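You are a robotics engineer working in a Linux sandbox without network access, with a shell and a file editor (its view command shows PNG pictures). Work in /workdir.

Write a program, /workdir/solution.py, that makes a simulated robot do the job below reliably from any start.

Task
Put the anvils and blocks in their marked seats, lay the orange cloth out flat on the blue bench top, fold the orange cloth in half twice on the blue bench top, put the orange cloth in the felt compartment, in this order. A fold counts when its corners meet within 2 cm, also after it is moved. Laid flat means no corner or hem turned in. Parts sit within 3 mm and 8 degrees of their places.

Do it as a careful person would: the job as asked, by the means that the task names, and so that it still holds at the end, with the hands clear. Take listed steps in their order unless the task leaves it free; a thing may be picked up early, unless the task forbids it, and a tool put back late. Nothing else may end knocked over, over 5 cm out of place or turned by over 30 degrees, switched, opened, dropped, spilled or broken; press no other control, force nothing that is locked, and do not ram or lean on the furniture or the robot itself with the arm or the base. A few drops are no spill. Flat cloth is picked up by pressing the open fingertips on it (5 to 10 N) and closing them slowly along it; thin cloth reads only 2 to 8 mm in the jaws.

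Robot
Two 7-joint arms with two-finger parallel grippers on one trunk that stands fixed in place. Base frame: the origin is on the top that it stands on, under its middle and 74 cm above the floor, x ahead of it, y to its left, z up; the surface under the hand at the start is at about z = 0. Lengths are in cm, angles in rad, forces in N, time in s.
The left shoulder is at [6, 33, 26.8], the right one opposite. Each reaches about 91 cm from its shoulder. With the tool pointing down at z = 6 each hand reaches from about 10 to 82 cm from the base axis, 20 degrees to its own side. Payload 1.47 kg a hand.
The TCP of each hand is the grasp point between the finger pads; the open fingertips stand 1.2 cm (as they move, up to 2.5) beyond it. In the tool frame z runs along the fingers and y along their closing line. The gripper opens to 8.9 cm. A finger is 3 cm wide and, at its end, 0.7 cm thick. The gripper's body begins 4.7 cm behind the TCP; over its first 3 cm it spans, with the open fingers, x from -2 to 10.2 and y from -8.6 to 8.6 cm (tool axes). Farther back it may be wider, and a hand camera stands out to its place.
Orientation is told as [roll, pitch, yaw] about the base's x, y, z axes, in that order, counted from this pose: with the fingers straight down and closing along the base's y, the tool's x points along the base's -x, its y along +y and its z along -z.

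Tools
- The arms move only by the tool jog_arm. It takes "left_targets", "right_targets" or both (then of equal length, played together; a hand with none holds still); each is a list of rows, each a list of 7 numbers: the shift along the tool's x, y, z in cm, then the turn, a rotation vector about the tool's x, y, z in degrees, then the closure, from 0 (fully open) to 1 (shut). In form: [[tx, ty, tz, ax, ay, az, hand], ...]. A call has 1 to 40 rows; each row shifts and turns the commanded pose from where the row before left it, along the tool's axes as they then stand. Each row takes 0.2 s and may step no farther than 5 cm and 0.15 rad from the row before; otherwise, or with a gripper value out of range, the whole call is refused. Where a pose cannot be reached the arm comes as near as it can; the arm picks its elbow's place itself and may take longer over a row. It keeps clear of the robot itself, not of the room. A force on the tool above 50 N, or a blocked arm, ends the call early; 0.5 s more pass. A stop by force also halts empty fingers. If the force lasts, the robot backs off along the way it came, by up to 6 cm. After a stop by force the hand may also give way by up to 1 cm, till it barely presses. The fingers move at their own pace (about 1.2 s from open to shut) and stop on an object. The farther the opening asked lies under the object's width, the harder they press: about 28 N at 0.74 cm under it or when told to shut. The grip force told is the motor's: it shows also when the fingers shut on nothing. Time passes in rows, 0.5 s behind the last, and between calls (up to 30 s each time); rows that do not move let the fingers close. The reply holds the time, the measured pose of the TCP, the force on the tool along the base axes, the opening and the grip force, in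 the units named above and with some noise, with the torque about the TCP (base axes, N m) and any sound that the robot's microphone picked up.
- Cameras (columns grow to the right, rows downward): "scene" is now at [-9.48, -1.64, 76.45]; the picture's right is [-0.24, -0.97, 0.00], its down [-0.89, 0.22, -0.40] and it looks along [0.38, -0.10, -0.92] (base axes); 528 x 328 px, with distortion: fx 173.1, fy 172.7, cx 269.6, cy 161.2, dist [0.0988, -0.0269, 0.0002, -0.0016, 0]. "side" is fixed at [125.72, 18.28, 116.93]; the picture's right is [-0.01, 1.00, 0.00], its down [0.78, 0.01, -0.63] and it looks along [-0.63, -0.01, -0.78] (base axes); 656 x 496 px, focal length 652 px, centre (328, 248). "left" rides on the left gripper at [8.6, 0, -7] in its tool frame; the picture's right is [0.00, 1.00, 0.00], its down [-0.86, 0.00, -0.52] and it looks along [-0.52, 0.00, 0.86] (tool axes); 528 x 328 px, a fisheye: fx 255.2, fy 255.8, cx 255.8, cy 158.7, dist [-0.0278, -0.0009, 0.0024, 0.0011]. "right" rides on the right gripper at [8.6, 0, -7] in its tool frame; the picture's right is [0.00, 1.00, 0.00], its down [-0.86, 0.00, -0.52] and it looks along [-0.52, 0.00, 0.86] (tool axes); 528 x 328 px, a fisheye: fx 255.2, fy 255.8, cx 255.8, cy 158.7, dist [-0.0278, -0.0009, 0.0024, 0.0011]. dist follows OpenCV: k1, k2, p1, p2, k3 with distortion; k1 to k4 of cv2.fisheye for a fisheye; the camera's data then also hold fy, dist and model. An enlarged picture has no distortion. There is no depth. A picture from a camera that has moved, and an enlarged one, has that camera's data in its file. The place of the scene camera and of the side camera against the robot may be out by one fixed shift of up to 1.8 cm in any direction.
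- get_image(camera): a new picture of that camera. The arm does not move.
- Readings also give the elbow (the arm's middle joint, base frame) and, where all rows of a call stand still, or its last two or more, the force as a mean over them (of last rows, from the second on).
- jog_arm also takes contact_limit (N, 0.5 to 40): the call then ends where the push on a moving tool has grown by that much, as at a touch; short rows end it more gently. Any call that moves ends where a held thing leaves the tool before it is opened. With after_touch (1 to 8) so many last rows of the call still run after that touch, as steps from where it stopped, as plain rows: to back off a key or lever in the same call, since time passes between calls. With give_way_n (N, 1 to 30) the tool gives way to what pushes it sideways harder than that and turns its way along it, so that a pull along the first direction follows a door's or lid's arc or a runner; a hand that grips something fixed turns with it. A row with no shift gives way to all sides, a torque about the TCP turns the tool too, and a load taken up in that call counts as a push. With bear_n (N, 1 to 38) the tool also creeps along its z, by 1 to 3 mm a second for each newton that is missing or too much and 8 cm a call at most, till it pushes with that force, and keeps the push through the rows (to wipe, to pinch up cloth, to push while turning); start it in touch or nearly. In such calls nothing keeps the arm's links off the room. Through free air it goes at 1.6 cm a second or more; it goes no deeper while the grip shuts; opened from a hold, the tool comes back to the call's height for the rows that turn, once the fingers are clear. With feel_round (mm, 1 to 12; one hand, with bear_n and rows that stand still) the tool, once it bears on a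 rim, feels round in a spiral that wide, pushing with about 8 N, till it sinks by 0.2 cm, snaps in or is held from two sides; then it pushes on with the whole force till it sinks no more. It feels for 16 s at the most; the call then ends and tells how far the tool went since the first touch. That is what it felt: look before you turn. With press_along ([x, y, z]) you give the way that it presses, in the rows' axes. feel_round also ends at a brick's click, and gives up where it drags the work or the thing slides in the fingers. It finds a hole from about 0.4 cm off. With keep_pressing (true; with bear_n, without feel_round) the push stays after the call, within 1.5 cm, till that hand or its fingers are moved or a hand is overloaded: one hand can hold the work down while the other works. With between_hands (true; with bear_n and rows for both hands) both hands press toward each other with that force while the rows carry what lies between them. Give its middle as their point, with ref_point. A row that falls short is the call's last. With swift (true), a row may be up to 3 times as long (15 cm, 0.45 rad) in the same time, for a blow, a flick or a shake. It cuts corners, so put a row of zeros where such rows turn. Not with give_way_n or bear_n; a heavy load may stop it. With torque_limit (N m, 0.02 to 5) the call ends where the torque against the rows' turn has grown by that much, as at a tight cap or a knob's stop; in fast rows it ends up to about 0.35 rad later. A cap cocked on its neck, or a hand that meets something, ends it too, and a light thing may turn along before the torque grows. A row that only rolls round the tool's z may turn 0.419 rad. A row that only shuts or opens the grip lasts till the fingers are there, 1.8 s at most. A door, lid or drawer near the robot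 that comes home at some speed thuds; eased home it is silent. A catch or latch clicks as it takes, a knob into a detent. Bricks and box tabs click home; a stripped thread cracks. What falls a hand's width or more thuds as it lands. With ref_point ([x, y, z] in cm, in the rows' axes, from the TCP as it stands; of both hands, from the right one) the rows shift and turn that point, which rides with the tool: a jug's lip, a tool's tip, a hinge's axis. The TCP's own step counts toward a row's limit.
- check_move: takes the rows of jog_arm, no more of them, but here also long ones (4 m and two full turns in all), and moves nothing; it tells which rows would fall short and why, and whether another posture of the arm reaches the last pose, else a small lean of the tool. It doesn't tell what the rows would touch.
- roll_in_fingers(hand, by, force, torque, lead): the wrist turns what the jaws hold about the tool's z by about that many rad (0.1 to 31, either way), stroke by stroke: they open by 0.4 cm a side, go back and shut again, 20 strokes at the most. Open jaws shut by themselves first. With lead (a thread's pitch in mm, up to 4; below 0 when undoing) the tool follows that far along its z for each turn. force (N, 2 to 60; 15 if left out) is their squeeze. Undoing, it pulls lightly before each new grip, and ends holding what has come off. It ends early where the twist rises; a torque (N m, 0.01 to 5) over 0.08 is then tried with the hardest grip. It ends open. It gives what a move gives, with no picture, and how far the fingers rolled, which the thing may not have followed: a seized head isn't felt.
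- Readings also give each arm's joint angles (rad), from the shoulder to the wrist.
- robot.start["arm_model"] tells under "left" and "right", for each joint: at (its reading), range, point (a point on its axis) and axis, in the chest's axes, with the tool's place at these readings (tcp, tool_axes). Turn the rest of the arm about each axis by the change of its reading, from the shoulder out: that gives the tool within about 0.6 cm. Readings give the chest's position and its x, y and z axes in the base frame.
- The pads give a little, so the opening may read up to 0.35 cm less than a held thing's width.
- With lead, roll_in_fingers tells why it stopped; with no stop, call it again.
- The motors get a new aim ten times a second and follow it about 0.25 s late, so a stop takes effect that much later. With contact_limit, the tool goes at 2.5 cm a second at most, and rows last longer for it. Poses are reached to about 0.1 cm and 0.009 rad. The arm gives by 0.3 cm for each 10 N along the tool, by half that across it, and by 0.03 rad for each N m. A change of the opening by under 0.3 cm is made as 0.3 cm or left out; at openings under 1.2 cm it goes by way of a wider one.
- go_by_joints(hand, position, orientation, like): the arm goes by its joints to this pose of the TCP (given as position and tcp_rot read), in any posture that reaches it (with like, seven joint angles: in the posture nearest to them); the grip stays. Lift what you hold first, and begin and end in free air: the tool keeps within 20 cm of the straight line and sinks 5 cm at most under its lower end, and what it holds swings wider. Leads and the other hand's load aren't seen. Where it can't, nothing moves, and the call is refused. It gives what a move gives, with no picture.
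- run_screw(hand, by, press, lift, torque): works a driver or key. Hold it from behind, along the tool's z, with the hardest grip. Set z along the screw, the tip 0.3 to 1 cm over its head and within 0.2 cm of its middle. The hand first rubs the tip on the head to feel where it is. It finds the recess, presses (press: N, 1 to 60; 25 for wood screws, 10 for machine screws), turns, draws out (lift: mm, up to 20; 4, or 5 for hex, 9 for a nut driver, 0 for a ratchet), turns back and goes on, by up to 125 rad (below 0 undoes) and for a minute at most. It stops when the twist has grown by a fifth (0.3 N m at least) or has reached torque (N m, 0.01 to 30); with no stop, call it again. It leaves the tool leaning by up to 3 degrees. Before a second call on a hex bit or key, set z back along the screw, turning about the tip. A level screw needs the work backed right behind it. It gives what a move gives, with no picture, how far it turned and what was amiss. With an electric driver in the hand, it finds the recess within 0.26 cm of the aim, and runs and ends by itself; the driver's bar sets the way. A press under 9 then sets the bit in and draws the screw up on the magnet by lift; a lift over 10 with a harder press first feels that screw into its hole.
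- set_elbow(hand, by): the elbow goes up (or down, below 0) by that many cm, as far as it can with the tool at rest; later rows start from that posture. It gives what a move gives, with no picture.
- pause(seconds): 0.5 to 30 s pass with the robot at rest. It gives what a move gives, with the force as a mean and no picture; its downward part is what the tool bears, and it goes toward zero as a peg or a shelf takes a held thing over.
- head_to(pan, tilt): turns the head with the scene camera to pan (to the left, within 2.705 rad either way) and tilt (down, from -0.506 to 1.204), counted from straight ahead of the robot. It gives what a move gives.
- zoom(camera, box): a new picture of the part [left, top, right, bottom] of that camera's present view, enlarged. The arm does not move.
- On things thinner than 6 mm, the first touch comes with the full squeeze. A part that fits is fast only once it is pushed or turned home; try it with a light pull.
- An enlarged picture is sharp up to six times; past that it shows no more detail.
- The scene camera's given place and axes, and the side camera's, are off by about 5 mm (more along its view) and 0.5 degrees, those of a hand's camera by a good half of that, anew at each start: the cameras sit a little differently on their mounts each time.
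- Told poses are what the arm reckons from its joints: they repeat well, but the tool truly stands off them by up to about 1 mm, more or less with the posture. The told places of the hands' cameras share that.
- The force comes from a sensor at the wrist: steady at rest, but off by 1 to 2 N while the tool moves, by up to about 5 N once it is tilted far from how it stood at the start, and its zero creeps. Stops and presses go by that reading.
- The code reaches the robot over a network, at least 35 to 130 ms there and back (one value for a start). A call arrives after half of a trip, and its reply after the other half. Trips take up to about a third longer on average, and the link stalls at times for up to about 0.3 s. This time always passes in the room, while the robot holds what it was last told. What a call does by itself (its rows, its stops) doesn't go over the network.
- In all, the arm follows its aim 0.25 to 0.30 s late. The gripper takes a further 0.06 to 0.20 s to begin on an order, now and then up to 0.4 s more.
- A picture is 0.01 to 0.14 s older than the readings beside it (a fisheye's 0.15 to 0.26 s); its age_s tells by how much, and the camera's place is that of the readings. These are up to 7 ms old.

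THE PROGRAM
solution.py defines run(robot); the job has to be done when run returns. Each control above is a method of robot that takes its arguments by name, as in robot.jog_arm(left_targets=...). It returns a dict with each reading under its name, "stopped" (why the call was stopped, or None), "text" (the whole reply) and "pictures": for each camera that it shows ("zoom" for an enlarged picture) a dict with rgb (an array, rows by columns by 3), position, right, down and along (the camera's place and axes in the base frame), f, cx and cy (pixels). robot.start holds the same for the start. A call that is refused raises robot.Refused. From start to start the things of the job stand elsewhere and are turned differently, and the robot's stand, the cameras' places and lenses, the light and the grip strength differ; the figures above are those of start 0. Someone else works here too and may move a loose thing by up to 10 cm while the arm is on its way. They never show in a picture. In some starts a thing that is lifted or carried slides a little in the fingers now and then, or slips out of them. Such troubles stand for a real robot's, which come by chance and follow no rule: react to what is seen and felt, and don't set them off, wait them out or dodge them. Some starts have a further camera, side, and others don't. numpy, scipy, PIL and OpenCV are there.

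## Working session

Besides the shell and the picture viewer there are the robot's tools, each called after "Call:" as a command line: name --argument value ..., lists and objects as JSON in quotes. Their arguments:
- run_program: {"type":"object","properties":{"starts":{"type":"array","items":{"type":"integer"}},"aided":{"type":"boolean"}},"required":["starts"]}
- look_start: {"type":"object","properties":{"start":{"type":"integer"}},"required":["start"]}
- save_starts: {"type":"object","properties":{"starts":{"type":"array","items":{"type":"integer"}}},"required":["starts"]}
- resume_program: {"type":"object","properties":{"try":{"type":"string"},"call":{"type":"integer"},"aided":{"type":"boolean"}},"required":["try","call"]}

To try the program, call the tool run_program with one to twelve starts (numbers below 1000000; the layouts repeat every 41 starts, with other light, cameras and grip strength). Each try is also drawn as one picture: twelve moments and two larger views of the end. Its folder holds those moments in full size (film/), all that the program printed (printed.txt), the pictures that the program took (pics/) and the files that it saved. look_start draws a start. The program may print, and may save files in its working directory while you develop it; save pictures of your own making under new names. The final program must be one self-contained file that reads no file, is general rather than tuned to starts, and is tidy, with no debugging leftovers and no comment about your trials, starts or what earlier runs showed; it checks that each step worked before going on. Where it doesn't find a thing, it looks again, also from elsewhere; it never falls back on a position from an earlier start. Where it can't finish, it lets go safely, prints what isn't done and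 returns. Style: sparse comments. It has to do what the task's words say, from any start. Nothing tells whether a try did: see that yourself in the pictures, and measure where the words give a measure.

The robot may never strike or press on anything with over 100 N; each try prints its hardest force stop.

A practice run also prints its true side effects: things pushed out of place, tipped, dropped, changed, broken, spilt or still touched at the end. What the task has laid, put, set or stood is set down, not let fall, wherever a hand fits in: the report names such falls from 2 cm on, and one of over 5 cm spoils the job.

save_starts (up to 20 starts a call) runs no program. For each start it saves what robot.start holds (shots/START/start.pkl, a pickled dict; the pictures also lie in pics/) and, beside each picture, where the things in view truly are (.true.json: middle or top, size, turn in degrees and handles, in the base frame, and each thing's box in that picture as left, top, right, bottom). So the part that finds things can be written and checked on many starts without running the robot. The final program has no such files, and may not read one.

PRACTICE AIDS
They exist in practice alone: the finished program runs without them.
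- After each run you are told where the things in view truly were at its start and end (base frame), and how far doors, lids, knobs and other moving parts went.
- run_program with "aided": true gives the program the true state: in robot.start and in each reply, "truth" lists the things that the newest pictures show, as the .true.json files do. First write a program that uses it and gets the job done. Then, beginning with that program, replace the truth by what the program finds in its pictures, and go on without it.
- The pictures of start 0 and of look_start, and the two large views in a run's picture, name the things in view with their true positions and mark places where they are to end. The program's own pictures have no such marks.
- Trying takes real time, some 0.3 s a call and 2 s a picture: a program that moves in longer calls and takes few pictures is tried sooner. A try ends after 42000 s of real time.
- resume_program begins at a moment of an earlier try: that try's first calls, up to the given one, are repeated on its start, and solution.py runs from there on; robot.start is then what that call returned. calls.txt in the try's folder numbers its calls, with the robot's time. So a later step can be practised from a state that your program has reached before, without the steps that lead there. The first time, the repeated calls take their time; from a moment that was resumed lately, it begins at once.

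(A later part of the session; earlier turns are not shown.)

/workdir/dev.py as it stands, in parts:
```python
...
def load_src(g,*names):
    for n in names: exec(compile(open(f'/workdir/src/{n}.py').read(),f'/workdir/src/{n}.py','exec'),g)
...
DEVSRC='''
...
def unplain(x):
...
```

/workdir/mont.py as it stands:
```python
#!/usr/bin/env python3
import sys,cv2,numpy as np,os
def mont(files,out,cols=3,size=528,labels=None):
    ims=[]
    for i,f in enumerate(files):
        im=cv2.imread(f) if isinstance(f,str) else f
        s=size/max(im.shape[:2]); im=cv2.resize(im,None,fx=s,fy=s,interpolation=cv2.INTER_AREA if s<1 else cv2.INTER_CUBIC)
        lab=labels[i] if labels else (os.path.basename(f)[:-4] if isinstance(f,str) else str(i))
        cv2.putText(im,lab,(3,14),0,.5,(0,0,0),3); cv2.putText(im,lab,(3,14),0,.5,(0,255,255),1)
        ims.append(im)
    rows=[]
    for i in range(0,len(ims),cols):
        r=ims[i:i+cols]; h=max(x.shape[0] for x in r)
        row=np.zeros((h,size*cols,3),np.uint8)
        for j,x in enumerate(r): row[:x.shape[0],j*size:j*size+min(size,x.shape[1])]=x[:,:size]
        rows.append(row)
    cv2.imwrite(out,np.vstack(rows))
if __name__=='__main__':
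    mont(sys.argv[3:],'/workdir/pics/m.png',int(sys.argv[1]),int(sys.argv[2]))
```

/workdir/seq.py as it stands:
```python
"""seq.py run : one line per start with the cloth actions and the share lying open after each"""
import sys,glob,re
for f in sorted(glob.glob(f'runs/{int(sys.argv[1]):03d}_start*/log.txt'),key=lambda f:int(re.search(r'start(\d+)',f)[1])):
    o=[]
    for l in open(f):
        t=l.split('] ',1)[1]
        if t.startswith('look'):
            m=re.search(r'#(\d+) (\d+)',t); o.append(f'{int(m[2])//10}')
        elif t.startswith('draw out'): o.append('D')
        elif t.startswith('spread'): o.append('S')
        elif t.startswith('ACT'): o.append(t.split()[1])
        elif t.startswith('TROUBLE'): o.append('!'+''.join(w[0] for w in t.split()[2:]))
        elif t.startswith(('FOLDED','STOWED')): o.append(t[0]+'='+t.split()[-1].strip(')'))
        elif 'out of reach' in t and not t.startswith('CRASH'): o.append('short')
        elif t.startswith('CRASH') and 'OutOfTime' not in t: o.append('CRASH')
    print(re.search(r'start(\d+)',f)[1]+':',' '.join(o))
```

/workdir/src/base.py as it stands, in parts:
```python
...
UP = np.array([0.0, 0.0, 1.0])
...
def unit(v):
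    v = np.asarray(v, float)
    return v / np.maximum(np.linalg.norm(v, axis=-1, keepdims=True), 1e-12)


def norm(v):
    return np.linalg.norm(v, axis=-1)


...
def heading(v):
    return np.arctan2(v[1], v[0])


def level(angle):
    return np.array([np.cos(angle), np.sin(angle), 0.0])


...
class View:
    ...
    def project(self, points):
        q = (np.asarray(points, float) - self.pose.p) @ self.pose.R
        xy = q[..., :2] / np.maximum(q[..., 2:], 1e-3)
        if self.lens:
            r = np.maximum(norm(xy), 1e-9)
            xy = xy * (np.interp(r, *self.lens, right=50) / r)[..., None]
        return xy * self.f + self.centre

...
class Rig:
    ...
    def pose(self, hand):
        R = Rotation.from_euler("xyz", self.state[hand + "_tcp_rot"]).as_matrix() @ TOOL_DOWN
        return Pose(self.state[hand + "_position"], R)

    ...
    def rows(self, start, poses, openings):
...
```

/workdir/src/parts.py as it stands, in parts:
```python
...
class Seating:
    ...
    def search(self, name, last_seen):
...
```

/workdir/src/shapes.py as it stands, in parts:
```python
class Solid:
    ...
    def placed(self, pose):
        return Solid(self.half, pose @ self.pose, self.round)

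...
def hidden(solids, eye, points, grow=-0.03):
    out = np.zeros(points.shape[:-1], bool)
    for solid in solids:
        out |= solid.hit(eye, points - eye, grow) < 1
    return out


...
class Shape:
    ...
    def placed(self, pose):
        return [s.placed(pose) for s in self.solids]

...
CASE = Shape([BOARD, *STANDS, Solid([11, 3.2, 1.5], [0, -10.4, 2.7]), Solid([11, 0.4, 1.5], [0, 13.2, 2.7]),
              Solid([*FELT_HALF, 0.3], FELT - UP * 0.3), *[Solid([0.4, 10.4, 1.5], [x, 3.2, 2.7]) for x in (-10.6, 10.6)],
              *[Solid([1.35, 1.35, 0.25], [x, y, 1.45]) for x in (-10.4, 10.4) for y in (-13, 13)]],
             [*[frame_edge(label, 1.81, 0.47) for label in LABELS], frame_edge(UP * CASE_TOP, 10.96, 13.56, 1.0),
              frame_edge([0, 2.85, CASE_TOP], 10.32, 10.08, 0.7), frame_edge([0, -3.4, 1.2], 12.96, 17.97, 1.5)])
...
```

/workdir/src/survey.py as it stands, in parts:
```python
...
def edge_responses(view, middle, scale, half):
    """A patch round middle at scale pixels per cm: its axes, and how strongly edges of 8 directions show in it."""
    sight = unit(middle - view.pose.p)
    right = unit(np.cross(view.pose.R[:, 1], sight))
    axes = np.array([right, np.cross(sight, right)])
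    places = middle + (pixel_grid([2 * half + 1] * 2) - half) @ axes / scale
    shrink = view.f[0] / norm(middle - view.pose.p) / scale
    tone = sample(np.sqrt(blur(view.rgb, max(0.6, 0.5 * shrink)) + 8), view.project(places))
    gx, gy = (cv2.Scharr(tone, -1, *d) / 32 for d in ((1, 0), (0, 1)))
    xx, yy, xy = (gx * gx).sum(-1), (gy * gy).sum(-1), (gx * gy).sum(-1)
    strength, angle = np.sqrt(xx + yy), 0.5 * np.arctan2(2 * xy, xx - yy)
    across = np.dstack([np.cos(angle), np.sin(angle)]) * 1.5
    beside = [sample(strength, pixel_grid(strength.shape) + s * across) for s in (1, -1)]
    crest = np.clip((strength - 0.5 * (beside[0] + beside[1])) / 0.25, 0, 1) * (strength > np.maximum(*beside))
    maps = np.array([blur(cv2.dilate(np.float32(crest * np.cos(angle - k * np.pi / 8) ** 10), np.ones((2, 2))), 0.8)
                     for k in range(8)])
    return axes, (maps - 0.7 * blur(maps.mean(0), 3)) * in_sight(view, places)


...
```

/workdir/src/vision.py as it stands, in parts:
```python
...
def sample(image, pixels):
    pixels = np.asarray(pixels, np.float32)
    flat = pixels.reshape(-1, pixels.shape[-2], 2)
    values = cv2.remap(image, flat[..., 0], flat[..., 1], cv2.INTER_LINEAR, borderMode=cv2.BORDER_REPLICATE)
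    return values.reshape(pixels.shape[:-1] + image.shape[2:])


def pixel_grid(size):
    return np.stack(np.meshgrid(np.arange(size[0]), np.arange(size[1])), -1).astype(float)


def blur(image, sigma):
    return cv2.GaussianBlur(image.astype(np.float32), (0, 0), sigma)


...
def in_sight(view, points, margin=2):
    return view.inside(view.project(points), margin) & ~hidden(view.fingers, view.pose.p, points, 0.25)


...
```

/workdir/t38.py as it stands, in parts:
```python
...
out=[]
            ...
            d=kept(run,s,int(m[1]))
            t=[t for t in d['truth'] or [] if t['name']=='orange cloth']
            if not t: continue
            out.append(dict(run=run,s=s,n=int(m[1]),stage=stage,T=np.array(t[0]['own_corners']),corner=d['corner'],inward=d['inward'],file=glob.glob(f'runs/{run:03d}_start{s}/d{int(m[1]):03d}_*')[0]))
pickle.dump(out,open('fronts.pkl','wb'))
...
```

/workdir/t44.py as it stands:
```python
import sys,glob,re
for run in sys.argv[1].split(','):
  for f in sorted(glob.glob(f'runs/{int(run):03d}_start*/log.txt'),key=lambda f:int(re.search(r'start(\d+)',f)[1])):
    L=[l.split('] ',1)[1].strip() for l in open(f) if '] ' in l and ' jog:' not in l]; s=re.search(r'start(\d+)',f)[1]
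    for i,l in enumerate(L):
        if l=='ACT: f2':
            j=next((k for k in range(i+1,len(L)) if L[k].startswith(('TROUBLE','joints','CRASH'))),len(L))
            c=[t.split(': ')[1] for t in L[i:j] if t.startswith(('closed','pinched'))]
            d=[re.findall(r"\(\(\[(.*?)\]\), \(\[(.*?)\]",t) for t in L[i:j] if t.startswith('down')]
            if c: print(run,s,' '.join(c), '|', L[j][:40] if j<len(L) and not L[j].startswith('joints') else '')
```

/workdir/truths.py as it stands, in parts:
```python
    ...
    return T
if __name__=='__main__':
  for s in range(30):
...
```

```bash
cd /workdir; python seq.py 60 | cut -c1-420; python t44.py 60 | cut -c1-200; python t42.py 60
```

```text
539: 21 D 32 R+ 76 H- 93 i 95 He 92 i 95 H- 95 i 96 f1 49 F=0.81 f2 49 F=0.77 i 24 F=1.37 st 24 F=1.52 i 23 F=1.91 S=1.91 DONE 25 D 55 R+ 52 R- 82 He 91 i 92 He
546: 22 D 26 D 55 R+ 92 He 96 f1 49 F=0.88 f2 49 F=0.91 i 25 F=1.39 st 25 F=1.35 25 F=1.24 S=1.24 DONE 26 D 21 R- 37 R+ 48 R- 91 He 85 He 76 He
553: 25 D 36 R- 47 R+ 68 D !fdnctc 68 D !fdnctc 68 D 57 R- 81 He 74 H- 94 i 94 f1 49 F=0.71 f2 49 F=0.67 i 23 F=1.54 st 23 F=1.67 i !ccdnm 26 D 45 R- 53 R+ 86 He
580: 21 D 28 R+ 88 H- 92 He 94 f1 49 F=0.42 f2 49 F=0.37 i 24 F=1.33 st 25 F=1.28 24 F=1.44 S=1.44 DONE 26 D 24 R- 28 R+ 32 R- 46 R+ 90 i 90 He 95 f1
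587: 22 D 38 R- 28 R+ 63 D 35 R+ 51 R- 67 R+e 84 He 69 D 46 R- 69 D 51 R+ 69 R+ 68 R+ 62 R- 84 He 89 He
594: 25 D 49 R- 90 He 96 H- 96 f1 49 F=1.17 f2 50 F=1.21 i 24 F=1.77 st 24 F=1.85 25 F=1.81 S=1.81 DONE 27 D 59 R- 96 f1 49 F=0.59 f2 49 F=0.65 i 25 F=0.89 st 25 F=1.22 25 F=1.43 S=1.43 DONE 26 D
596: 22 D 31 D 38 R+ 78 H- 91 i 91 He 86 He 86 He 96 i 97 He 95 i 96 f1 48 F=0.54 f2 49 F=0.64 i i !ccdnm 23 D 26 D 43 R+ 91 He
621: 21 D 34 R+ 86 He 95 f1 49 F=0.24 f2 49 F=0.22 i 23 F=1.27 st 24 F=1.16 24 F=1.3 25 F=1.59 S=1.59 DONE 27 D 48 R+ 51 R- 81 He 94 f1 48 F=0.7 f2 49 F=0.73
628: 22 D 25 D 60 R+e 84 H- 95 f1 49 F=0.65 f2 49 F=0.59 i 24 F=1.66 st 24 F=1.71 24 F=1.65 S=1.65 DONE 25 D 28 R- 22 D 36 R+ !cdnsitf 28 D 45 D
635: 25 D 37 R+ 42 R+ 38 R+ 42 D 32 D 21 D 35 R- 58 R+ 86 He 84 He 76 He 84 He 84 He 91 He 97 f1 48 F=0.72 f2 49 F=0.64
637: 22 D 42 R- 56 R+e 87 H- 94 f1 48 F=0.44 f2 49 F=0.37 i 24 F=1.0 st 24 F=0.92 24 F=0.93 S=0.93 DONE 26 D 38 R+ 41 R- 77 He 90 i 91 He 96 f1 49 F=1.21 f2 49 F=1.24
678: 22 D 38 R+ 32 D 30 R- 38 D 37 D 48 R- 67 R+ 85 He 93 93 H- 90 i 94 He 88 He 94 f1 47 F=0.68 f2 48 F=0.79 i 25 F=1.14 st
60 539 3.30 [(0.0, 5.9)] [0.0] [0.2] 3.60 [(0.2, 7.0)] [0.2] [0.2] | 
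60 546 3.30 [(0.2, 6.2)] [0.2] [0.2] | 
60 553 3.30 [(0.21, 5.7)] [0.21] [0.19] | 
60 580 3.30 [(0.19, 6.2)] [0.19] [0.2] | 
60 594 3.30 [(0.2, 5.9)] [0.2] [0.2] | 
60 594 3.30 [(0.2, 5.7)] [0.2] [0.2] | 
60 596 3.30 [(1.25, 7.5)] 3.90 [(1.2, 7.3)] 2.90 [(0.23, 6.4)] [0.23] [0.2] | 
60 621 3.30 [(0.19, 5.6)] [0.19] [0.2] | 
60 621 3.30 [(0.19, 5.8)] [0.19] [0.2] | CRASH: OutOfTime
60 628 3.30 [(0.62, 6.5)] [0.62] [0.2] | 
60 635 3.30 [(1.24, 6.8)] | CRASH: OutOfTime
60 637 3.30 [(0.23, 6.4)] [0.23] [0.2] | 
60 678 3.30 [(1.16, 8.1)] 3.90 [(0.36, 7.2)] [0.2] [0.2] | 
60 539 1.41 [-0.7 -0.5 +0.1] [-0.6 +0.2 +0.1] [-0.5 -0.1 +1.3] || 1.92 [-1.6 -0.5 +0.2] [-0.7 +0.4 +0.1] [-1.4 +0.0 +1.3]
60 546 1.39 [-0.3 -0.2 +0.3] [+0.3 -1.3 +0.5] [+0.1 -0.3 +0.5] || 1.18 [-0.5 -0.4 +0.4] [-0.6 -0.8 +0.6] [-0.5 -0.2 +0.5]
60 553 1.51 [+0.4 -1.1 +0.1] [-0.3 +0.3 +0.1] [-0.1 -0.8 +1.1] || 2.45 [-1.1 -1.3 +0.3] [-0.8 +0.2 +0.6] [-1.8 -1.2 +1.2]
60 580 1.33 [-0.1 +0.9 +0.0] [-0.2 +1.1 +0.0] [+0.7 +1.1 +0.3] || 1.38 [-0.1 +0.8 +0.0] [+0.4 +1.0 -0.1] [+0.1 +1.3 +0.3]
60 594 1.70 [+0.4 +1.1 +0.1] [-0.2 +1.7 +0.1] [+0.2 +0.8 +0.3] || 1.85 [+0.6 +1.5 +0.0] [-0.1 +1.8 +0.1] [-0.2 +0.9 +0.3]
60 594 0.95 [-0.1 -0.4 +0.0] [-0.3 +0.5 +0.0] [+0.1 +0.4 +0.1] || 1.44 [-0.6 -0.7 +0.2] [-0.8 +0.2 +0.1] [-0.8 +0.7 +0.2]
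60 596 3.09 [+0.5 -3.0 +0.0] [+0.0 -2.2 +0.2] [+0.0 -0.4 +0.3]
60 621 1.27 [-0.4 +1.1 +0.0] [-0.4 +0.8 +0.0] [-0.2 -0.1 +0.4] || 1.64 [+0.9 +0.2 -0.1] [+1.6 +0.1 -0.2] [+0.3 -0.8 +0.1]
60 628 1.68 [-0.5 +1.6 +0.1] [-0.1 +1.2 +0.1] [+0.1 +0.2 +0.6] || 1.67 [+0.4 +1.6 +0.1] [+0.8 +1.1 +0.0] [+0.1 +0.4 +0.6]
60 637 0.99 [+0.1 +0.2 +0.1] [+0.9 -0.4 +0.3] [+0.6 -0.5 +0.4] || 0.90 [-0.2 +0.2 +0.1] [+0.1 -0.4 +0.3] [-0.4 -0.6 +0.5]
60 678 1.11 [+0.9 +0.4 +0.1] [+0.4 +0.4 +0.1] [+0.8 -0.3 +0.7]
[[-0.1 +0.2 +0.1]
 [-0.2 +0.4 +0.1]
 [+0.1 -0.1 +0.4]]
[[-0.2 +0.2 +0.1]
 [-0.1 +0.2 +0.1]
 [-0.4 +0.0 +0.5]]
```

```bash
cd /workdir; cp src/fold.py src/fold_v12.txt; cp src/cloth.py src/cloth_v12.txt; cp src/spread.py src/spread_v12.txt; python t43.py 60 300
```

```text
(no output)
```

View /workdir/pics/m.png

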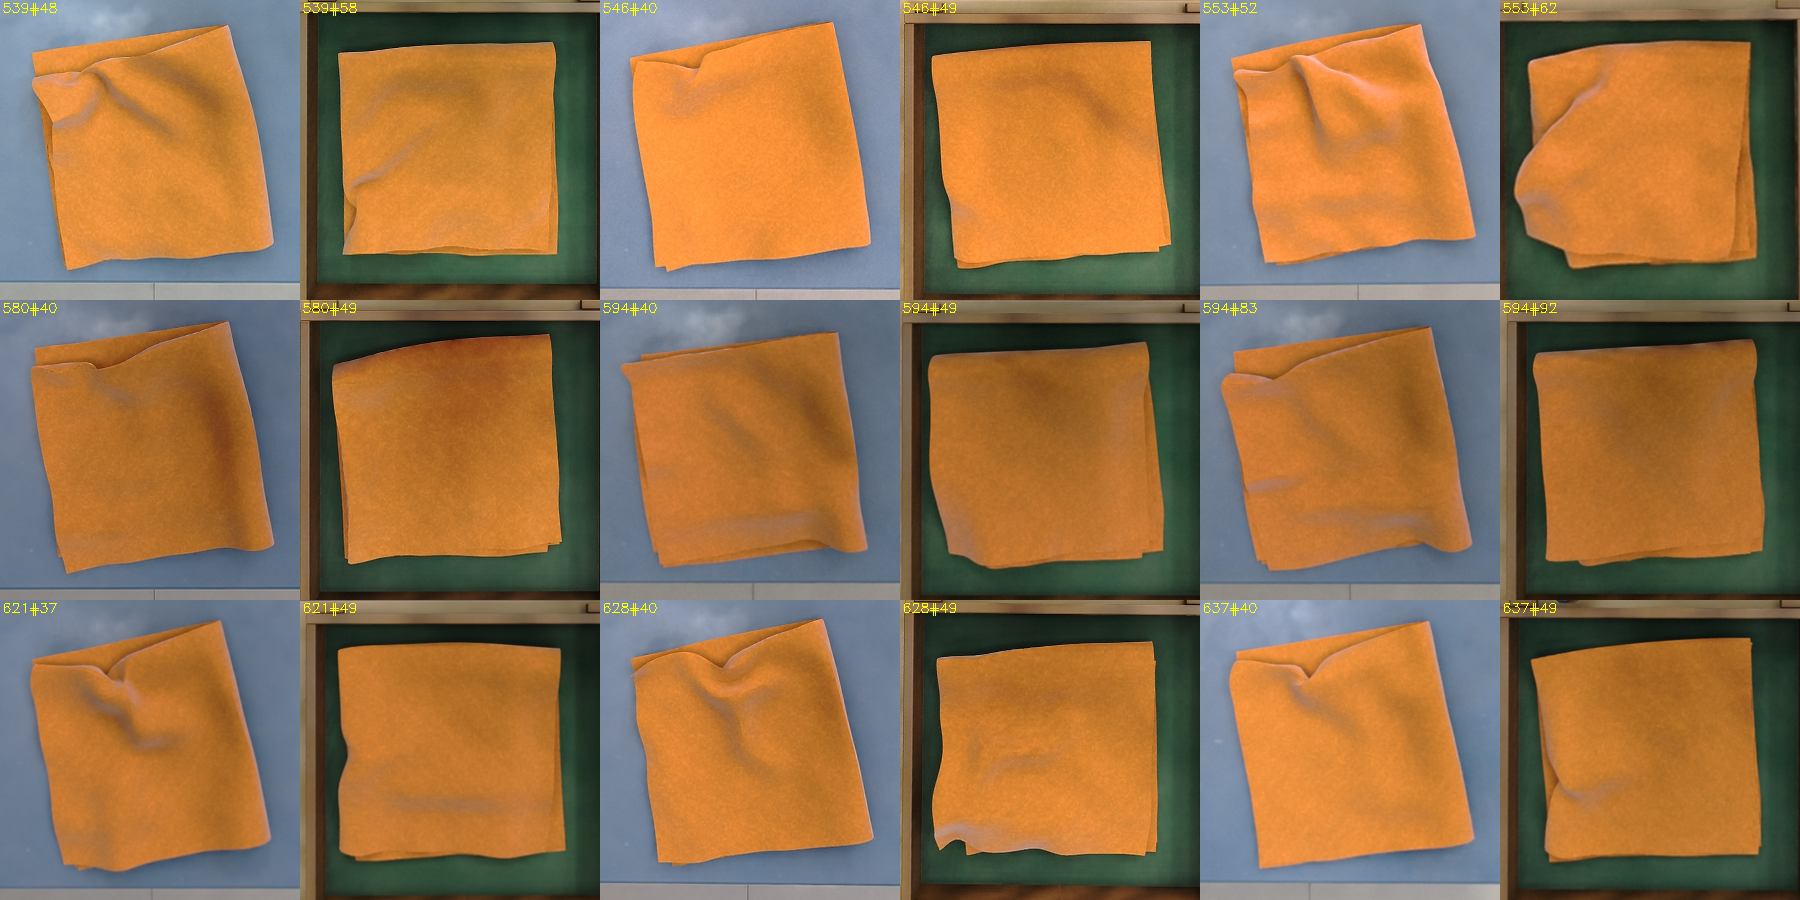

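```bash
cd /workdir; cat t38.py; cat t39.py; cat > t46.py <<'EOF'
"""t46.py run first last size: the four views of each four-corner inspection, with the true corners"""
from dev import *
import cv2,re
load_src(globals(),"base","shapes","vision"); exec(DEVSRC)
def stacks(run):
  for f in sorted(glob.glob(f'runs/{run:03d}_start*/d*_front.pkl')):
    d=unplain(pickle.load(open(f,'rb')))
    if len(d.get('views',[]))<3: continue
    t=[t for t in d['truth'] if t['name']=='orange cloth']
    if not t: continue
    d['c']=np.array(t[0]['own_corners']); d['name']=re.search(r'start(\d+)/d(\d+)',f).expand(r'\1#\2'); yield d
if __name__=='__main__':
  run,a,b,size=map(int,sys.argv[1:5]); rows=[]
  for d in list(stacks(run))[a:b]:
    ims=[]; c=d['c']; c=c[np.argsort(c[:,2])]
    for v in d['views']:
        p=v.project(c.mean(0)); r=2.7*v.f[0]/norm(c.mean(0)-v.pose.p); k=size/2/r
        im=cv2.warpAffine(v.rgb[...,::-1],np.float32([[k,0,size/2-k*p[0]],[0,k,size/2-k*p[1]]]),(size,size),flags=cv2.INTER_CUBIC)
        for q,col in zip((v.project(c)-p)*k+size/2,((255,0,0),(0,255,0),(255,255,255),(255,0,255))): cv2.circle(im,tuple(np.round(q).astype(int).tolist()),2,col,-1)
        ims.append(im)
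    cv2.putText(ims[0],d['name']+' %.2f'%norm(c[:,None]-c).max(),(2,12),0,.45,(0,255,255),1); rows.append(np.hstack(ims))
  rows+=[np.zeros_like(rows[0])]*(len(rows)%2)
  cv2.imwrite('pics/m.png',np.vstack([np.hstack(rows[i:i+2]) for i in range(0,len(rows),2)]))
EOF
python t46.py 60 0 12 240
```

```text
"""collect the inspection pictures: fronts.pkl"""
from dev import *
import re
load_src(globals(),"base","shapes","vision","survey","cloth"); exec(DEVSRC)
out=[]
for f in sorted(glob.glob('runs/0*/log.txt')):
    run,s=int(f[5:8]),int(re.search(r'start(\d+)',f)[1])
    if run<35: continue
    stage=None
    for l in open(f):
        m=re.search(r'ACT: (f1|f2|st)$',l.strip())
        if m: stage=m[1]
        m=re.search(r'front: #(\d+)',l)
        if m:
            d=kept(run,s,int(m[1]))
            t=[t for t in d['truth'] or [] if t['name']=='orange cloth']
            if not t: continue
            out.append(dict(run=run,s=s,n=int(m[1]),stage=stage,T=np.array(t[0]['own_corners']),corner=d['corner'],inward=d['inward'],file=glob.glob(f'runs/{run:03d}_start{s}/d{int(m[1]):03d}_*')[0]))
pickle.dump(out,open('fronts.pkl','wb'))
import collections; print(collections.Counter((o['run'],o['stage']) for o in out))
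"""t39.py stage(s) minrun : detector vs truth"""
import os; os.environ['OMP_NUM_THREADS']=os.environ['OPENBLAS_NUM_THREADS']='1'
from dev import *
load_src(globals(),"base","shapes","vision","survey","cloth",'spread','fold'); exec(DEVSRC)
cv2.setNumThreads(1)
def debug(*a): pass
F=[o for o in pickle.load(open('fronts.pkl','rb')) if o['stage'] in sys.argv[1] and o['run']>=int(sys.argv[2])]
def one(o):
    d=unplain(pickle.load(open(o['file'],'rb'))); v=d['view']; k=2 if o['stage']=='f1' else 4
    T=o['T'][np.argsort(norm(o['T']-o['corner']))[:k]]
    P=layer_corners(v,d['corner'],d['inward'],CASE.placed(d['case']))[:k]
    err=norm(T[:,None]-T).max(); est=norm(P[:,None]-P).max() if len(P) else 9
    TP=v.on_level(v.project(T),d['corner'][2]+.3); app=norm(TP[:,None]-TP).max()
    im=v.rgb[::-1,::-1,::-1].copy(); W=v.size[0]-1
    for q in v.project(T): cv2.circle(im,tuple(np.int32(np.clip(W-q,-99,999)).tolist()),4,(255,255,255),-1)
    for q in v.project(P.reshape(-1,3)): cv2.circle(im,tuple(np.int32(W-q).tolist()),10,(0,255,0),2)
    im=cv2.resize(im[64:464,14:514],(300,240),interpolation=cv2.INTER_AREA)
    cv2.putText(im,f"{o['run']}/{o['s']}#{o['n']} {o['stage']} t{err:.2f} e{est:.2f}",(1,12),0,.45,(0,255,255),1)
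    return err,app,est,len(P),im
from multiprocessing import Pool
with Pool(2) as P: R=P.map(one,F)
A=np.array([r[:4] for r in R]); ok=A[:,0]<=2
for th in (1.5,1.7,1.8,1.93,2.1): print(th,'accepted good',(ok&(A[:,2]<=th)).sum(),'of',ok.sum(),'accepted bad',(~ok&(A[:,2]<=th)).sum(),'of',(~ok).sum())
print(' '.join('%.1f/%.1f/%.1f'%tuple(a[:3]) for a in A[np.argsort(A[:,0])]))
ims=[r[4] for r in sorted(R,key=lambda r:r[0]) if (r[0]<=2)!=(r[2]<=1.93) or len(sys.argv)>3][:36]
ims+=[np.zeros_like(ims[0])]*(-len(ims)%6)
cv2.imwrite('pics/m.png',np.vstack([np.hstack(ims[i:i+6]) for i in range(0,len(ims),6)]))
```

View /workdir/pics/m.png

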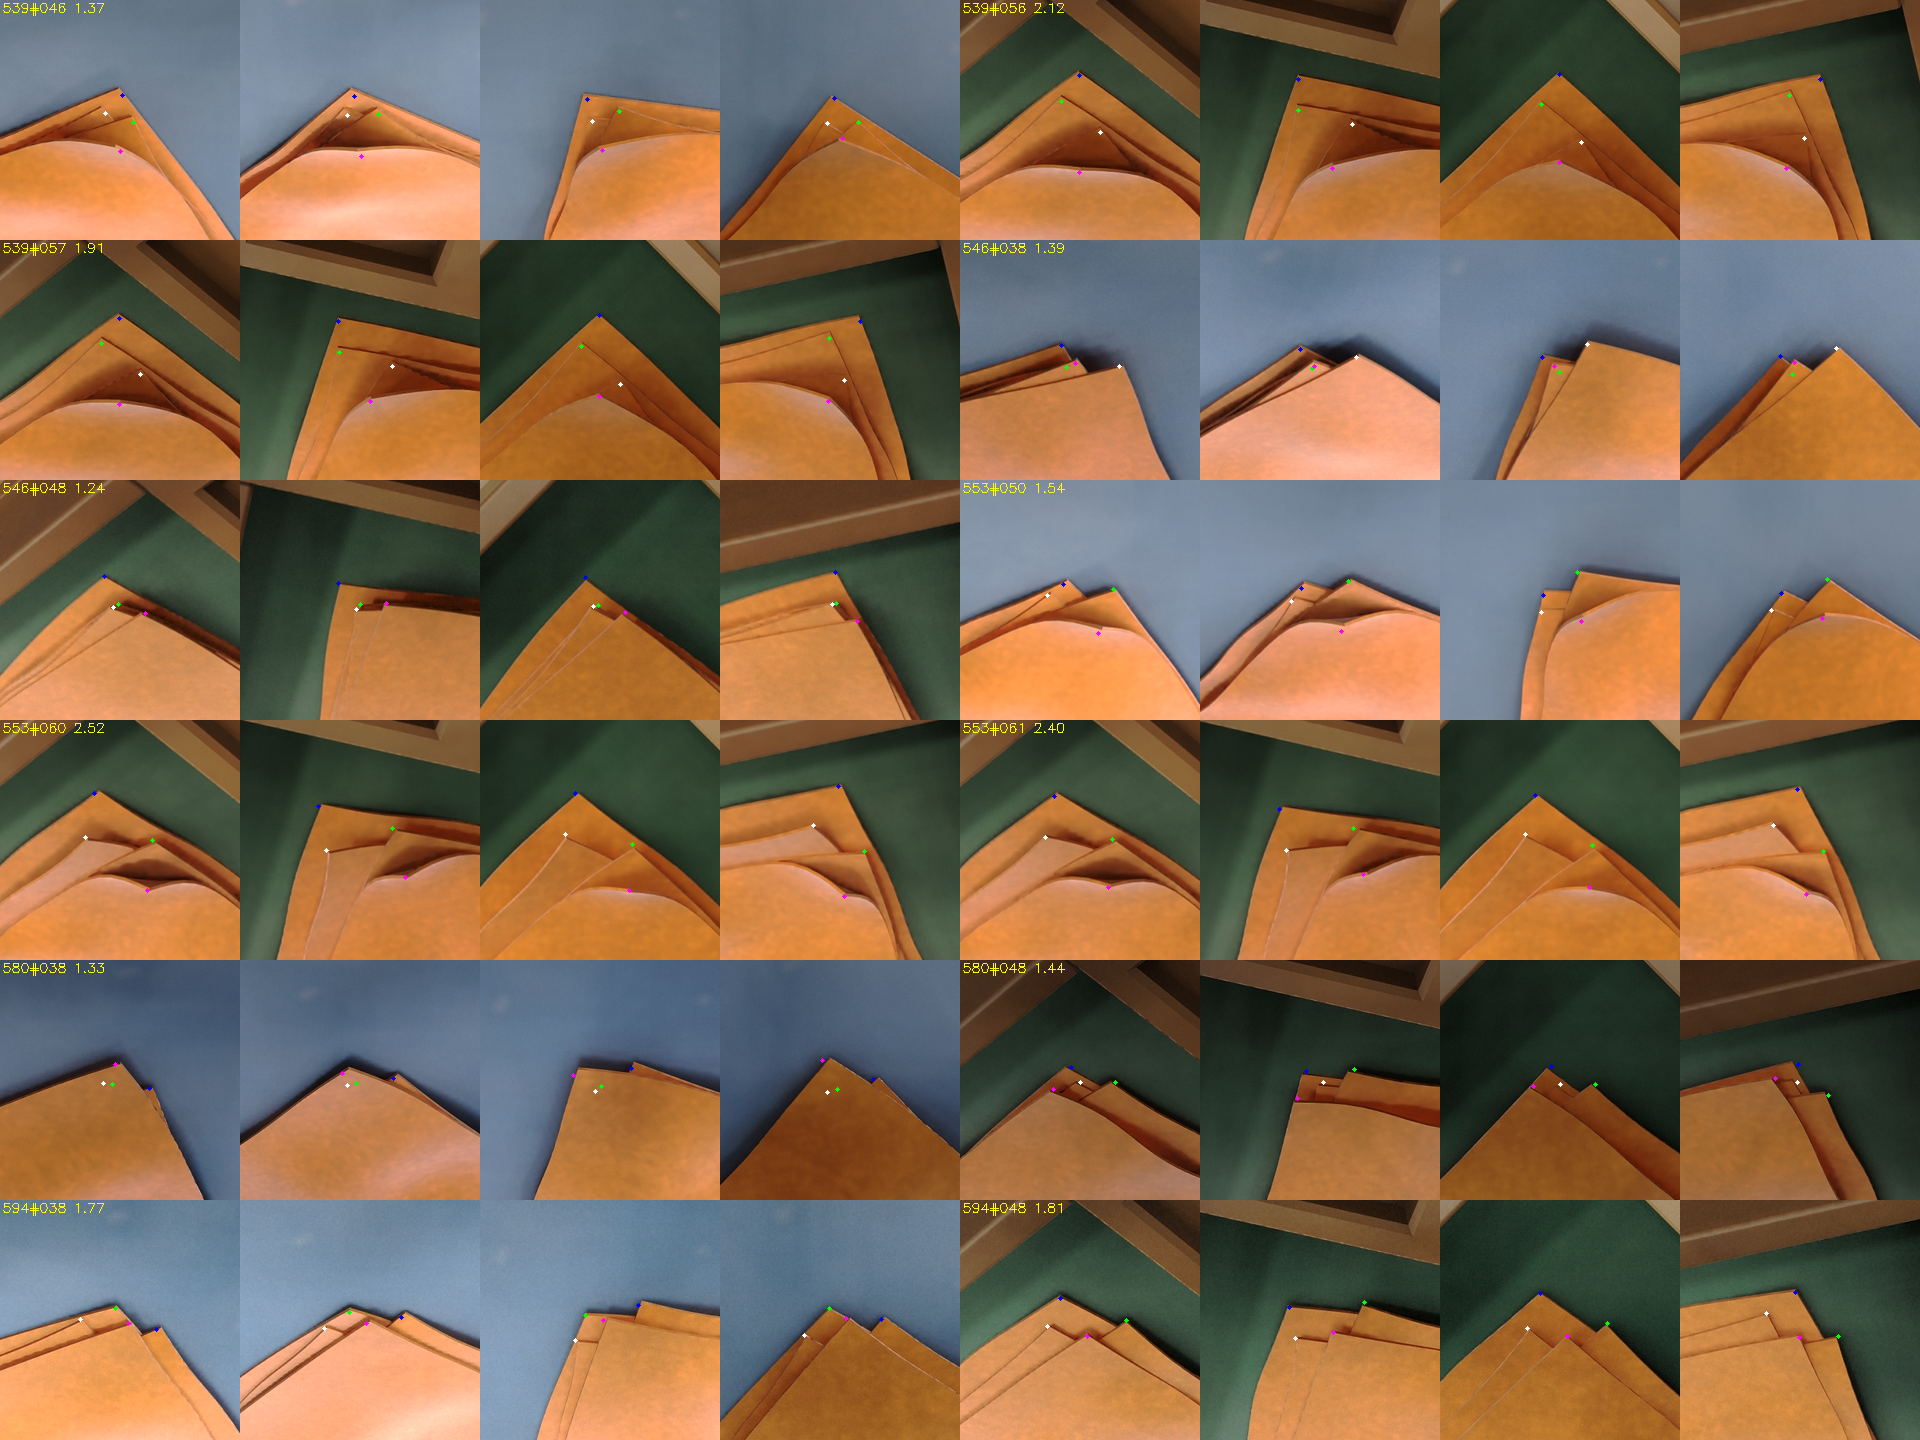

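```bash
cd /workdir; python t38.py; cat > det.py <<'EOF'
P=dict(blur=0.9,scale=0.025,th=0.55,top=0.7,med=11,reach=10,behind=0.3,tblur=0)
def layer_corners(view, corner, inward, screens, count=4):
    """Where corners of cloth show in a view from in front, the clearest first: two sharp edges run inward round a bright wedge."""
    grid, angles = pixel_grid([220, 220]), np.radians(np.arange(-30, 31, 7.5))
    places = corner + 0.3 * UP + (grid * 0.04 - 3.2) @ [level(heading(inward) + s * np.pi / 4) for s in (-1, 1)]
    red, _, blue = np.moveaxis(sample(blur(view.rgb, P['blur']), view.project(places)), -1, 0)
    tone = np.log(red + 40) - 0.3 * np.log(blue + 40)
    slope, legs = np.dstack([cv2.Scharr(tone, -1, *d) / 32 for d in ((1, 0), (0, 1))]), {}
    def edge(along, across):
        rise = np.float32(slope @ across)
        e = rise - 1.5 * np.abs(slope @ along) - np.max([sample(rise, grid + across * s) for s in (-2.5, 2.5)], 0).clip(0)
        return cv2.dilate(np.float32(np.clip(e / P['scale'], 0, 1)), np.ones((2, 2)))
    mean = lambda e, along, steps: np.mean([sample(e, grid + along * s) for s in steps], 0)
    for order, angle in product((1, -1), angles):
        along, across = level(angle)[:2][::order], level(angle + np.pi / 2)[:2][::order]
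        e = edge(along, across)
        legs[order, angle] = mean(e, along, range(2, 9)) - P['behind'] * mean(e, along, range(-9, -3))
    score = blur(np.max([np.minimum(legs[1, a], legs[-1, b]) for a, b in product(angles, repeat=2) if -0.7 < a + b < 0.45], 0), 1)
    cloth = red - blue > 0.3 * np.percentile(red - blue, 90)
    peaks = (score == ndimage.maximum_filter(score, 13)) & (score > 0.3) & np.roll(cloth, (-4, -4), (0, 1))
    order = np.argsort(-score[peaks])
    found, strength = places[peaks][order], score[peaks][order]
    ok = in_sight(view, found, 12) & ~hidden(screens, view.pose.p, found, -0.15)
    lines = np.max([mean(edge(level(a - np.pi / 2)[:2], level(a)[:2]), level(a - np.pi / 2)[:2], range(-P['reach'], P['reach'] + 1, 2)) for a in np.radians(np.arange(-15, 106, 7.5))], 0)
    return found[ok], strength[ok], places, lines * (in_sight(view, places.reshape(-1,3), 12).reshape(220,220)), cloth, tone
EOF
cat > t47.py <<'EOF'
"""t47.py : cache chevrons and line maps of all four-corner views"""
import os; os.environ['OMP_NUM_THREADS']=os.environ['OPENBLAS_NUM_THREADS']='1'
from dev import *
load_src(globals(),"base","shapes","vision","survey","cloth",'spread','fold'); exec(DEVSRC); exec(open('det.py').read())
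for a in sys.argv[1:]: k,v=a.split('='); P[k]=eval(v)
cv2.setNumThreads(1)
def debug(*a): pass
F=[o for o in pickle.load(open('fronts.pkl','rb')) if o['stage']!='f1' and o['run']>=43]
def one(o):
    d=unplain(pickle.load(open(o['file'],'rb'))); out=[]
    for k,v in enumerate(d.get('views',[d['view']])):
        found,strength,places,lines,cloth,tone=layer_corners(v,d['corner'],d['inward'],CASE.placed(d['case']))
        out.append(dict(o,k=k,found=found,strength=strength,places=np.float32(places),lines=np.float16(lines),cloth=cloth,eye=v.pose.p,rgb=np.uint8(sample(v.rgb,v.project(places)))))
    return out
from multiprocessing import Pool
with Pool(2) as p: R=sum(p.map(one,F),[])
pickle.dump(R,open('det.pkl','wb')); print(len(R))
EOF
time python t47.py
cat > t48.py <<'EOF'
from dev import *
load_src(globals(),"base","shapes","vision")
R=pickle.load(open('det.pkl','rb'))
Q=dict(th=.55,top=.7,med=11,show=0,count=4,wide=50,start=165)
for a in sys.argv[1:]: k,v=a.split('='); Q[k]=eval(v)
def spread(points,eye,at):
    if not len(points): return 9
    rays=unit(points-eye)*norm(at-eye); return norm(rays[:,None]-rays).max()
def tip(r):
    s,k=np.meshgrid(np.arange(-Q['wide'],Q['wide']+1),np.arange(Q['start'],30,-1),indexing='ij')
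    x,y=k+s//2+s%2,k-s//2
    stop=(r['lines'][y,x]>Q['top'])|~r['cloth'][y,x]
    first=ndimage.median_filter(np.where(stop.any(1),stop.argmax(1),0),Q['med'])
    i=ndimage.uniform_filter1d(first.astype(float),9).argmax()
    return r['places'][y[i,first[i]],x[i,first[i]]],(x[np.arange(len(first)),first],y[np.arange(len(first)),first])
rows=[]
for r in R:
    T=r['T']; mid=r['corner']; app=spread(T,r['eye'],mid)
    C=r['found'][r['strength']>Q['th']][:Q['count']]; t,line=tip(r)
    r.update(app=app,err=norm(T[:,None]-T).max(),e0=spread(C,r['eye'],mid),e1=spread(np.vstack([C,t]),r['eye'],mid),C=C,t=t,line=line)
for e in ('e0','e1'):
    d=np.array([r[e]-r['app'] for r in R]); app=np.array([r['app'] for r in R])
    print(e,'views',len(R),'under>.3 (app>1.7)',((d<-.3)&(app>1.7)&(d+app<1.85)).sum(),'of',(app>1.7).sum(),' over (app<1.7, est>1.85)',((d+app>1.85)&(app<1.7)).sum(),'of',(app<1.7).sum(),'median d',np.median(d))
G={}
for r in R: G.setdefault((r['run'],r['s'],r['n']),[]).append(r)
for key,g in sorted(G.items(),key=lambda kg:kg[1][0]['err']):
    if len(g)>1 and Q['show']: print(key,g[0]['stage'],'%.2f'%g[0]['err'],np.array([r['app'] for r in g]).round(1),np.array([r['e1'] for r in g]).round(1))
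bad=[r for r in R if (r['e1']>1.85 and r['app']<1.7) or (r['app']>1.7 and r['e1']<min(1.85,r['app']-.3))]
ims=[]
for r in sorted(bad,key=lambda r:r['app'])[:48]:
    im=r['rgb'][...,::-1].copy(); P0=r['places'][0,0]; A=np.array([r['places'][0,1]-P0,r['places'][1,0]-P0]); pix=lambda p:tuple(np.clip(np.round(A@(p-P0)/.0016),-99,999).astype(int).tolist())
    im[r['line'][1],r['line'][0]]=(255,255,0)
    for p in r['T']: cv2.circle(im,pix(r['eye']+(p-r['eye'])*(P0[2]-r['eye'][2])/(p[2]-r['eye'][2])),2,(255,255,255),-1)
    for p in r['C']: cv2.circle(im,pix(p),5,(0,255,0),1)
    cv2.circle(im,pix(r['t']),4,(255,0,255),1)
    cv2.putText(im,f"{r['run']}/{r['s']}#{r['n']}.{r['k']} a{r['app']:.1f} e{r['e1']:.1f}",(1,10),0,.38,(0,255,255),1); ims.append(im)
ims+=[np.zeros_like(ims[0])]*(-len(ims)%8)
cv2.imwrite('pics/m.png',np.vstack([np.hstack(ims[i:i+8]) for i in range(0,len(ims),8)]))
EOF
python t48.py show=1
```

```text
Counter({(37, 'f1'): 92, (37, 'f2'): 80, (43, 'f1'): 58, (48, 'f1'): 50, (49, 'f1'): 50, (46, 'f1'): 48, (60, 'f1'): 28, (35, 'f1'): 26, (46, 'f2'): 26, (36, 'f1'): 22, (49, 'f2'): 20, (48, 'f2'): 17, (35, 'f2'): 16, (48, 'st'): 13, (49, 'st'): 13, (60, 'f2'): 12, (60, 'st'): 11, (37, 'st'): 7, (46, 'st'): 7, (43, 'f2'): 6, (43, 'st'): 4, (35, 'st'): 3, (38, 'f2'): 1, (39, 'f2'): 1, (41, 'f2'): 1, (42, 'f2'): 1, (42, 'st'): 1, (47, 'f2'): 1})
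199
e0 views 199 under>.3 (app>1.7) 26 of 90  over (app<1.7, est>1.85) 11 of 109 median d -0.021273330362121756
e1 views 199 under>.3 (app>1.7) 22 of 90  over (app<1.7, est>1.85) 11 of 109 median d -0.0015134129723466394
(60, 594, 81) f2 0.89 [0.9 0.8 0.8 0.9] [0.8 0.9 0.8 0.9]
(60, 637, 48) st 0.93 [0.9 0.9 0.9 0.9] [1.  0.9 1.  4. ]
(60, 637, 38) f2 1.00 [0.9 0.7 0.6 0.9] [0.3 0.4 0.4 0.4]
(60, 678, 64) f2 1.14 [0.9 0.9 1.  1. ] [1.1 1.1 0.9 0.9]
(60, 546, 48) st 1.24 [1.2 1.1 1.2 1.2] [1.2 1.1 1.1 4.1]
(60, 621, 35) f2 1.27 [1.3 1.1 1.  1.2] [1.4 1.2 1.  1.2]
(60, 580, 38) f2 1.33 [1.  1.1 1.3 1.2] [0.9 1.1 1.3 1.2]
(60, 539, 46) f2 1.37 [1.3 1.3 1.2 0.9] [0.7 1.2 1.2 0.8]
(60, 546, 38) f2 1.39 [1.4 1.3 1.1 1.3] [1.5 1.3 1.1 1.4]
(60, 594, 91) st 1.43 [1.4 1.3 1.4 1.4] [1.3 1.2 1.4 4.7]
(60, 580, 48) st 1.44 [1.4 1.4 1.4 1.2] [1.4 1.4 1.3 4. ]
(60, 553, 50) f2 1.54 [1.5 1.3 1.2 1.5] [1.5 1.  1.7 1.5]
(60, 621, 48) st 1.59 [1.4 1.5 1.6 1.3] [1.4 1.5 1.6 0.8]
(60, 628, 48) st 1.65 [1.6 1.6 1.6 1.4] [1.3 1.6 1.3 1.3]
(60, 628, 38) f2 1.66 [1.6 1.6 1.5 1.6] [1.3 1.3 1.3 1.7]
(60, 594, 38) f2 1.77 [1.7 1.7 1.6 1.8] [1.7 1.8 1.7 1.9]
(60, 594, 48) st 1.81 [1.7 1.7 1.8 1.7] [1.6 1.8 1.7 1.6]
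(60, 539, 57) st 1.91 [1.9 1.9 1.8 1.9] [1.8 1.5 0.8 1.9]
(60, 539, 56) st 2.12 [2.1 2.1 2.  2.1] [2.2 0.7 0.8 2.1]
(60, 553, 61) st 2.40 [2.3 2.4 2.4 2.3] [1.9 1.8 1.8 5.1]
(60, 553, 60) st 2.52 [2.4 2.5 2.5 2.4] [1.8 1.8 1.8 5.1]
(60, 596, 53) f2 3.07 [3.  3.  2.7 3. ] [3.1 3.  2.8 3.1]
(60, 596, 54) f2 3.10 [3.  3.  2.8 3.1] [3.  3.  2.8 3.1]
real	0m36.428s
user	1m7.821s
sys	0m0.739s
```

View /workdir/pics/m.png

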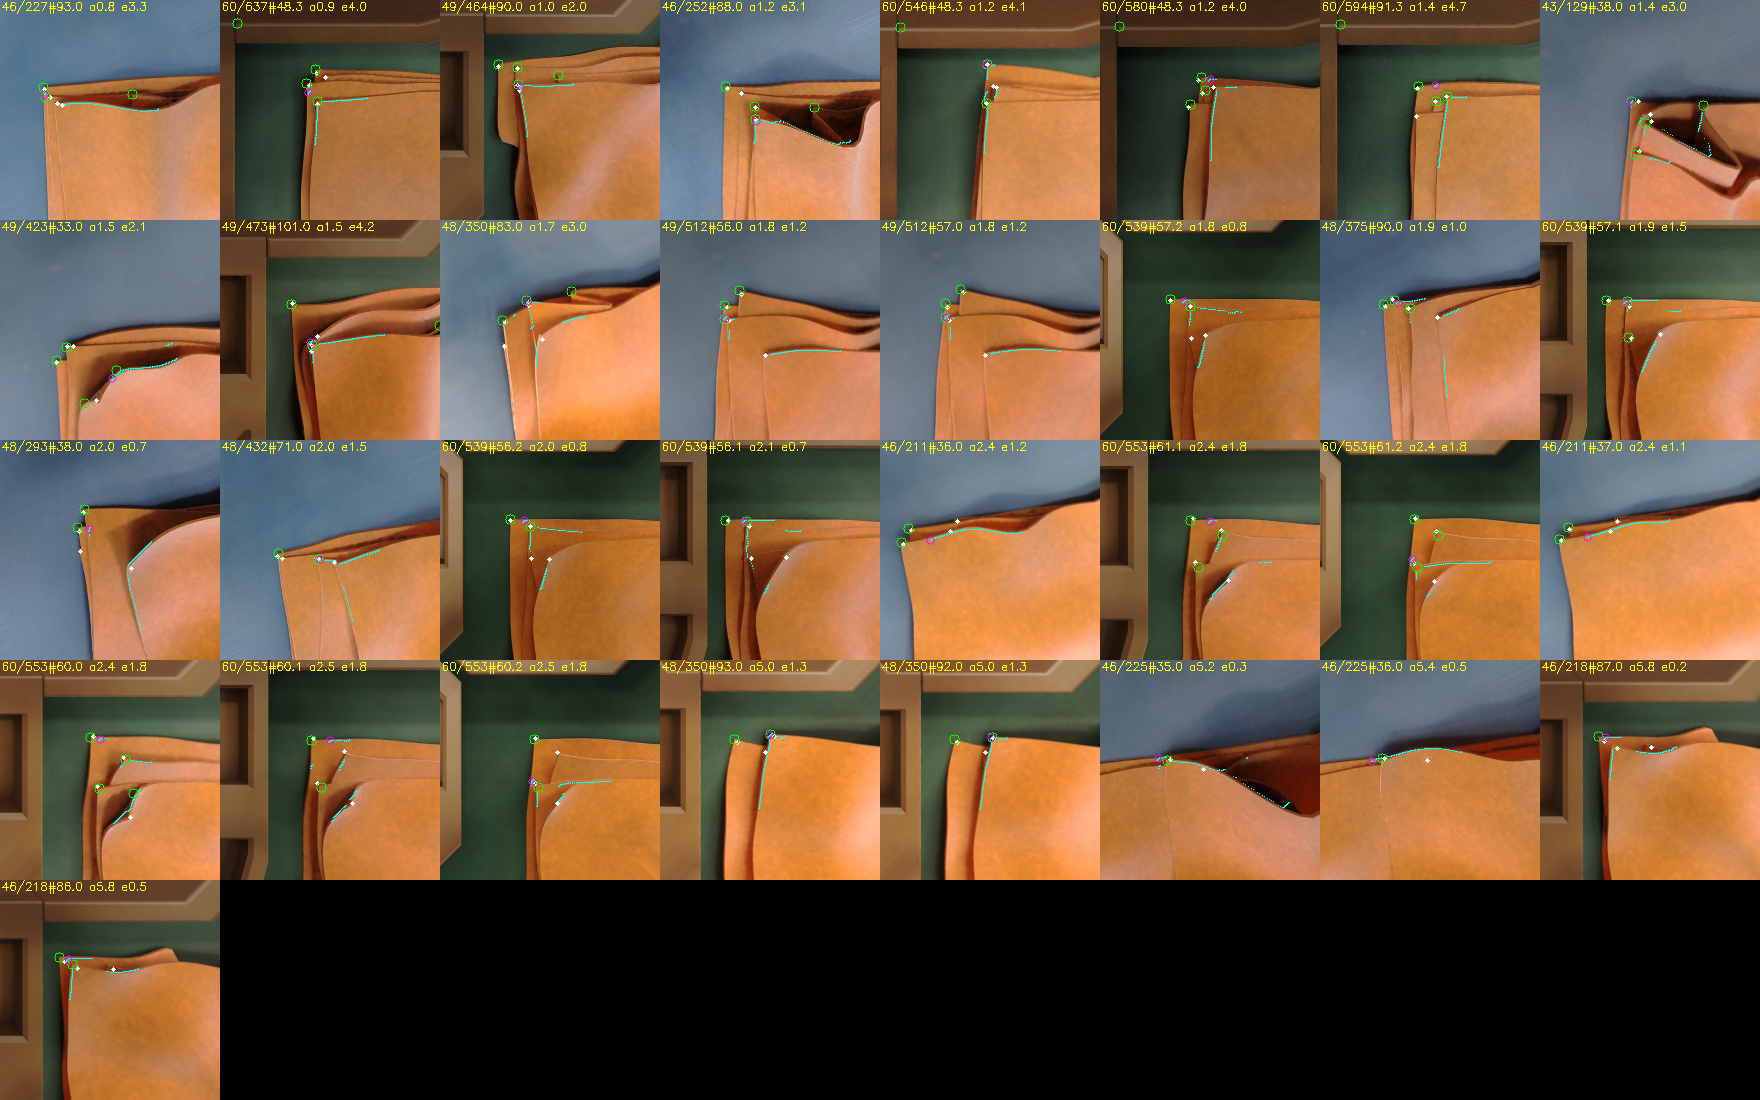

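```bash
cd /workdir; ls det.py t47.py t48.py det.pkl; grep -n "def sample" -A12 src/vision.py; grep -n "def blur" -A4 src/vision.py; grep -n "def in_sight" -A6 src/*.py | head -12
```

```text
det.pkl
det.py
t47.py
t48.py
6:def sample(image, pixels):
7-    pixels = np.asarray(pixels, np.float32)
8-    flat = pixels.reshape(-1, pixels.shape[-2], 2)
9-    values = cv2.remap(image, flat[..., 0], flat[..., 1], cv2.INTER_LINEAR, borderMode=cv2.BORDER_REPLICATE)
10-    return values.reshape(pixels.shape[:-1] + image.shape[2:])
11-
12-
13-def pixel_grid(size):
14-    return np.stack(np.meshgrid(np.arange(size[0]), np.arange(size[1])), -1).astype(float)
15-
16-
17-def blur(image, sigma):
18-    return cv2.GaussianBlur(image.astype(np.float32), (0, 0), sigma)
17:def blur(image, sigma):
18-    return cv2.GaussianBlur(image.astype(np.float32), (0, 0), sigma)
19-
20-
21-def colours(rgb):
src/vision.py:41:def in_sight(view, points, margin=2):
src/vision.py-42-    return view.inside(view.project(points), margin) & ~hidden(view.fingers, view.pose.p, points, 0.25)
src/vision.py-43-
src/vision.py-44-
src/vision.py-45-def match_edges(view, points, tangents, reach):
src/vision.py-46-    """Search across each model edge for the picture's edge: found or not, where, and the edge's normal."""
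src/vision.py-47-    pixels = view.project(points)
```

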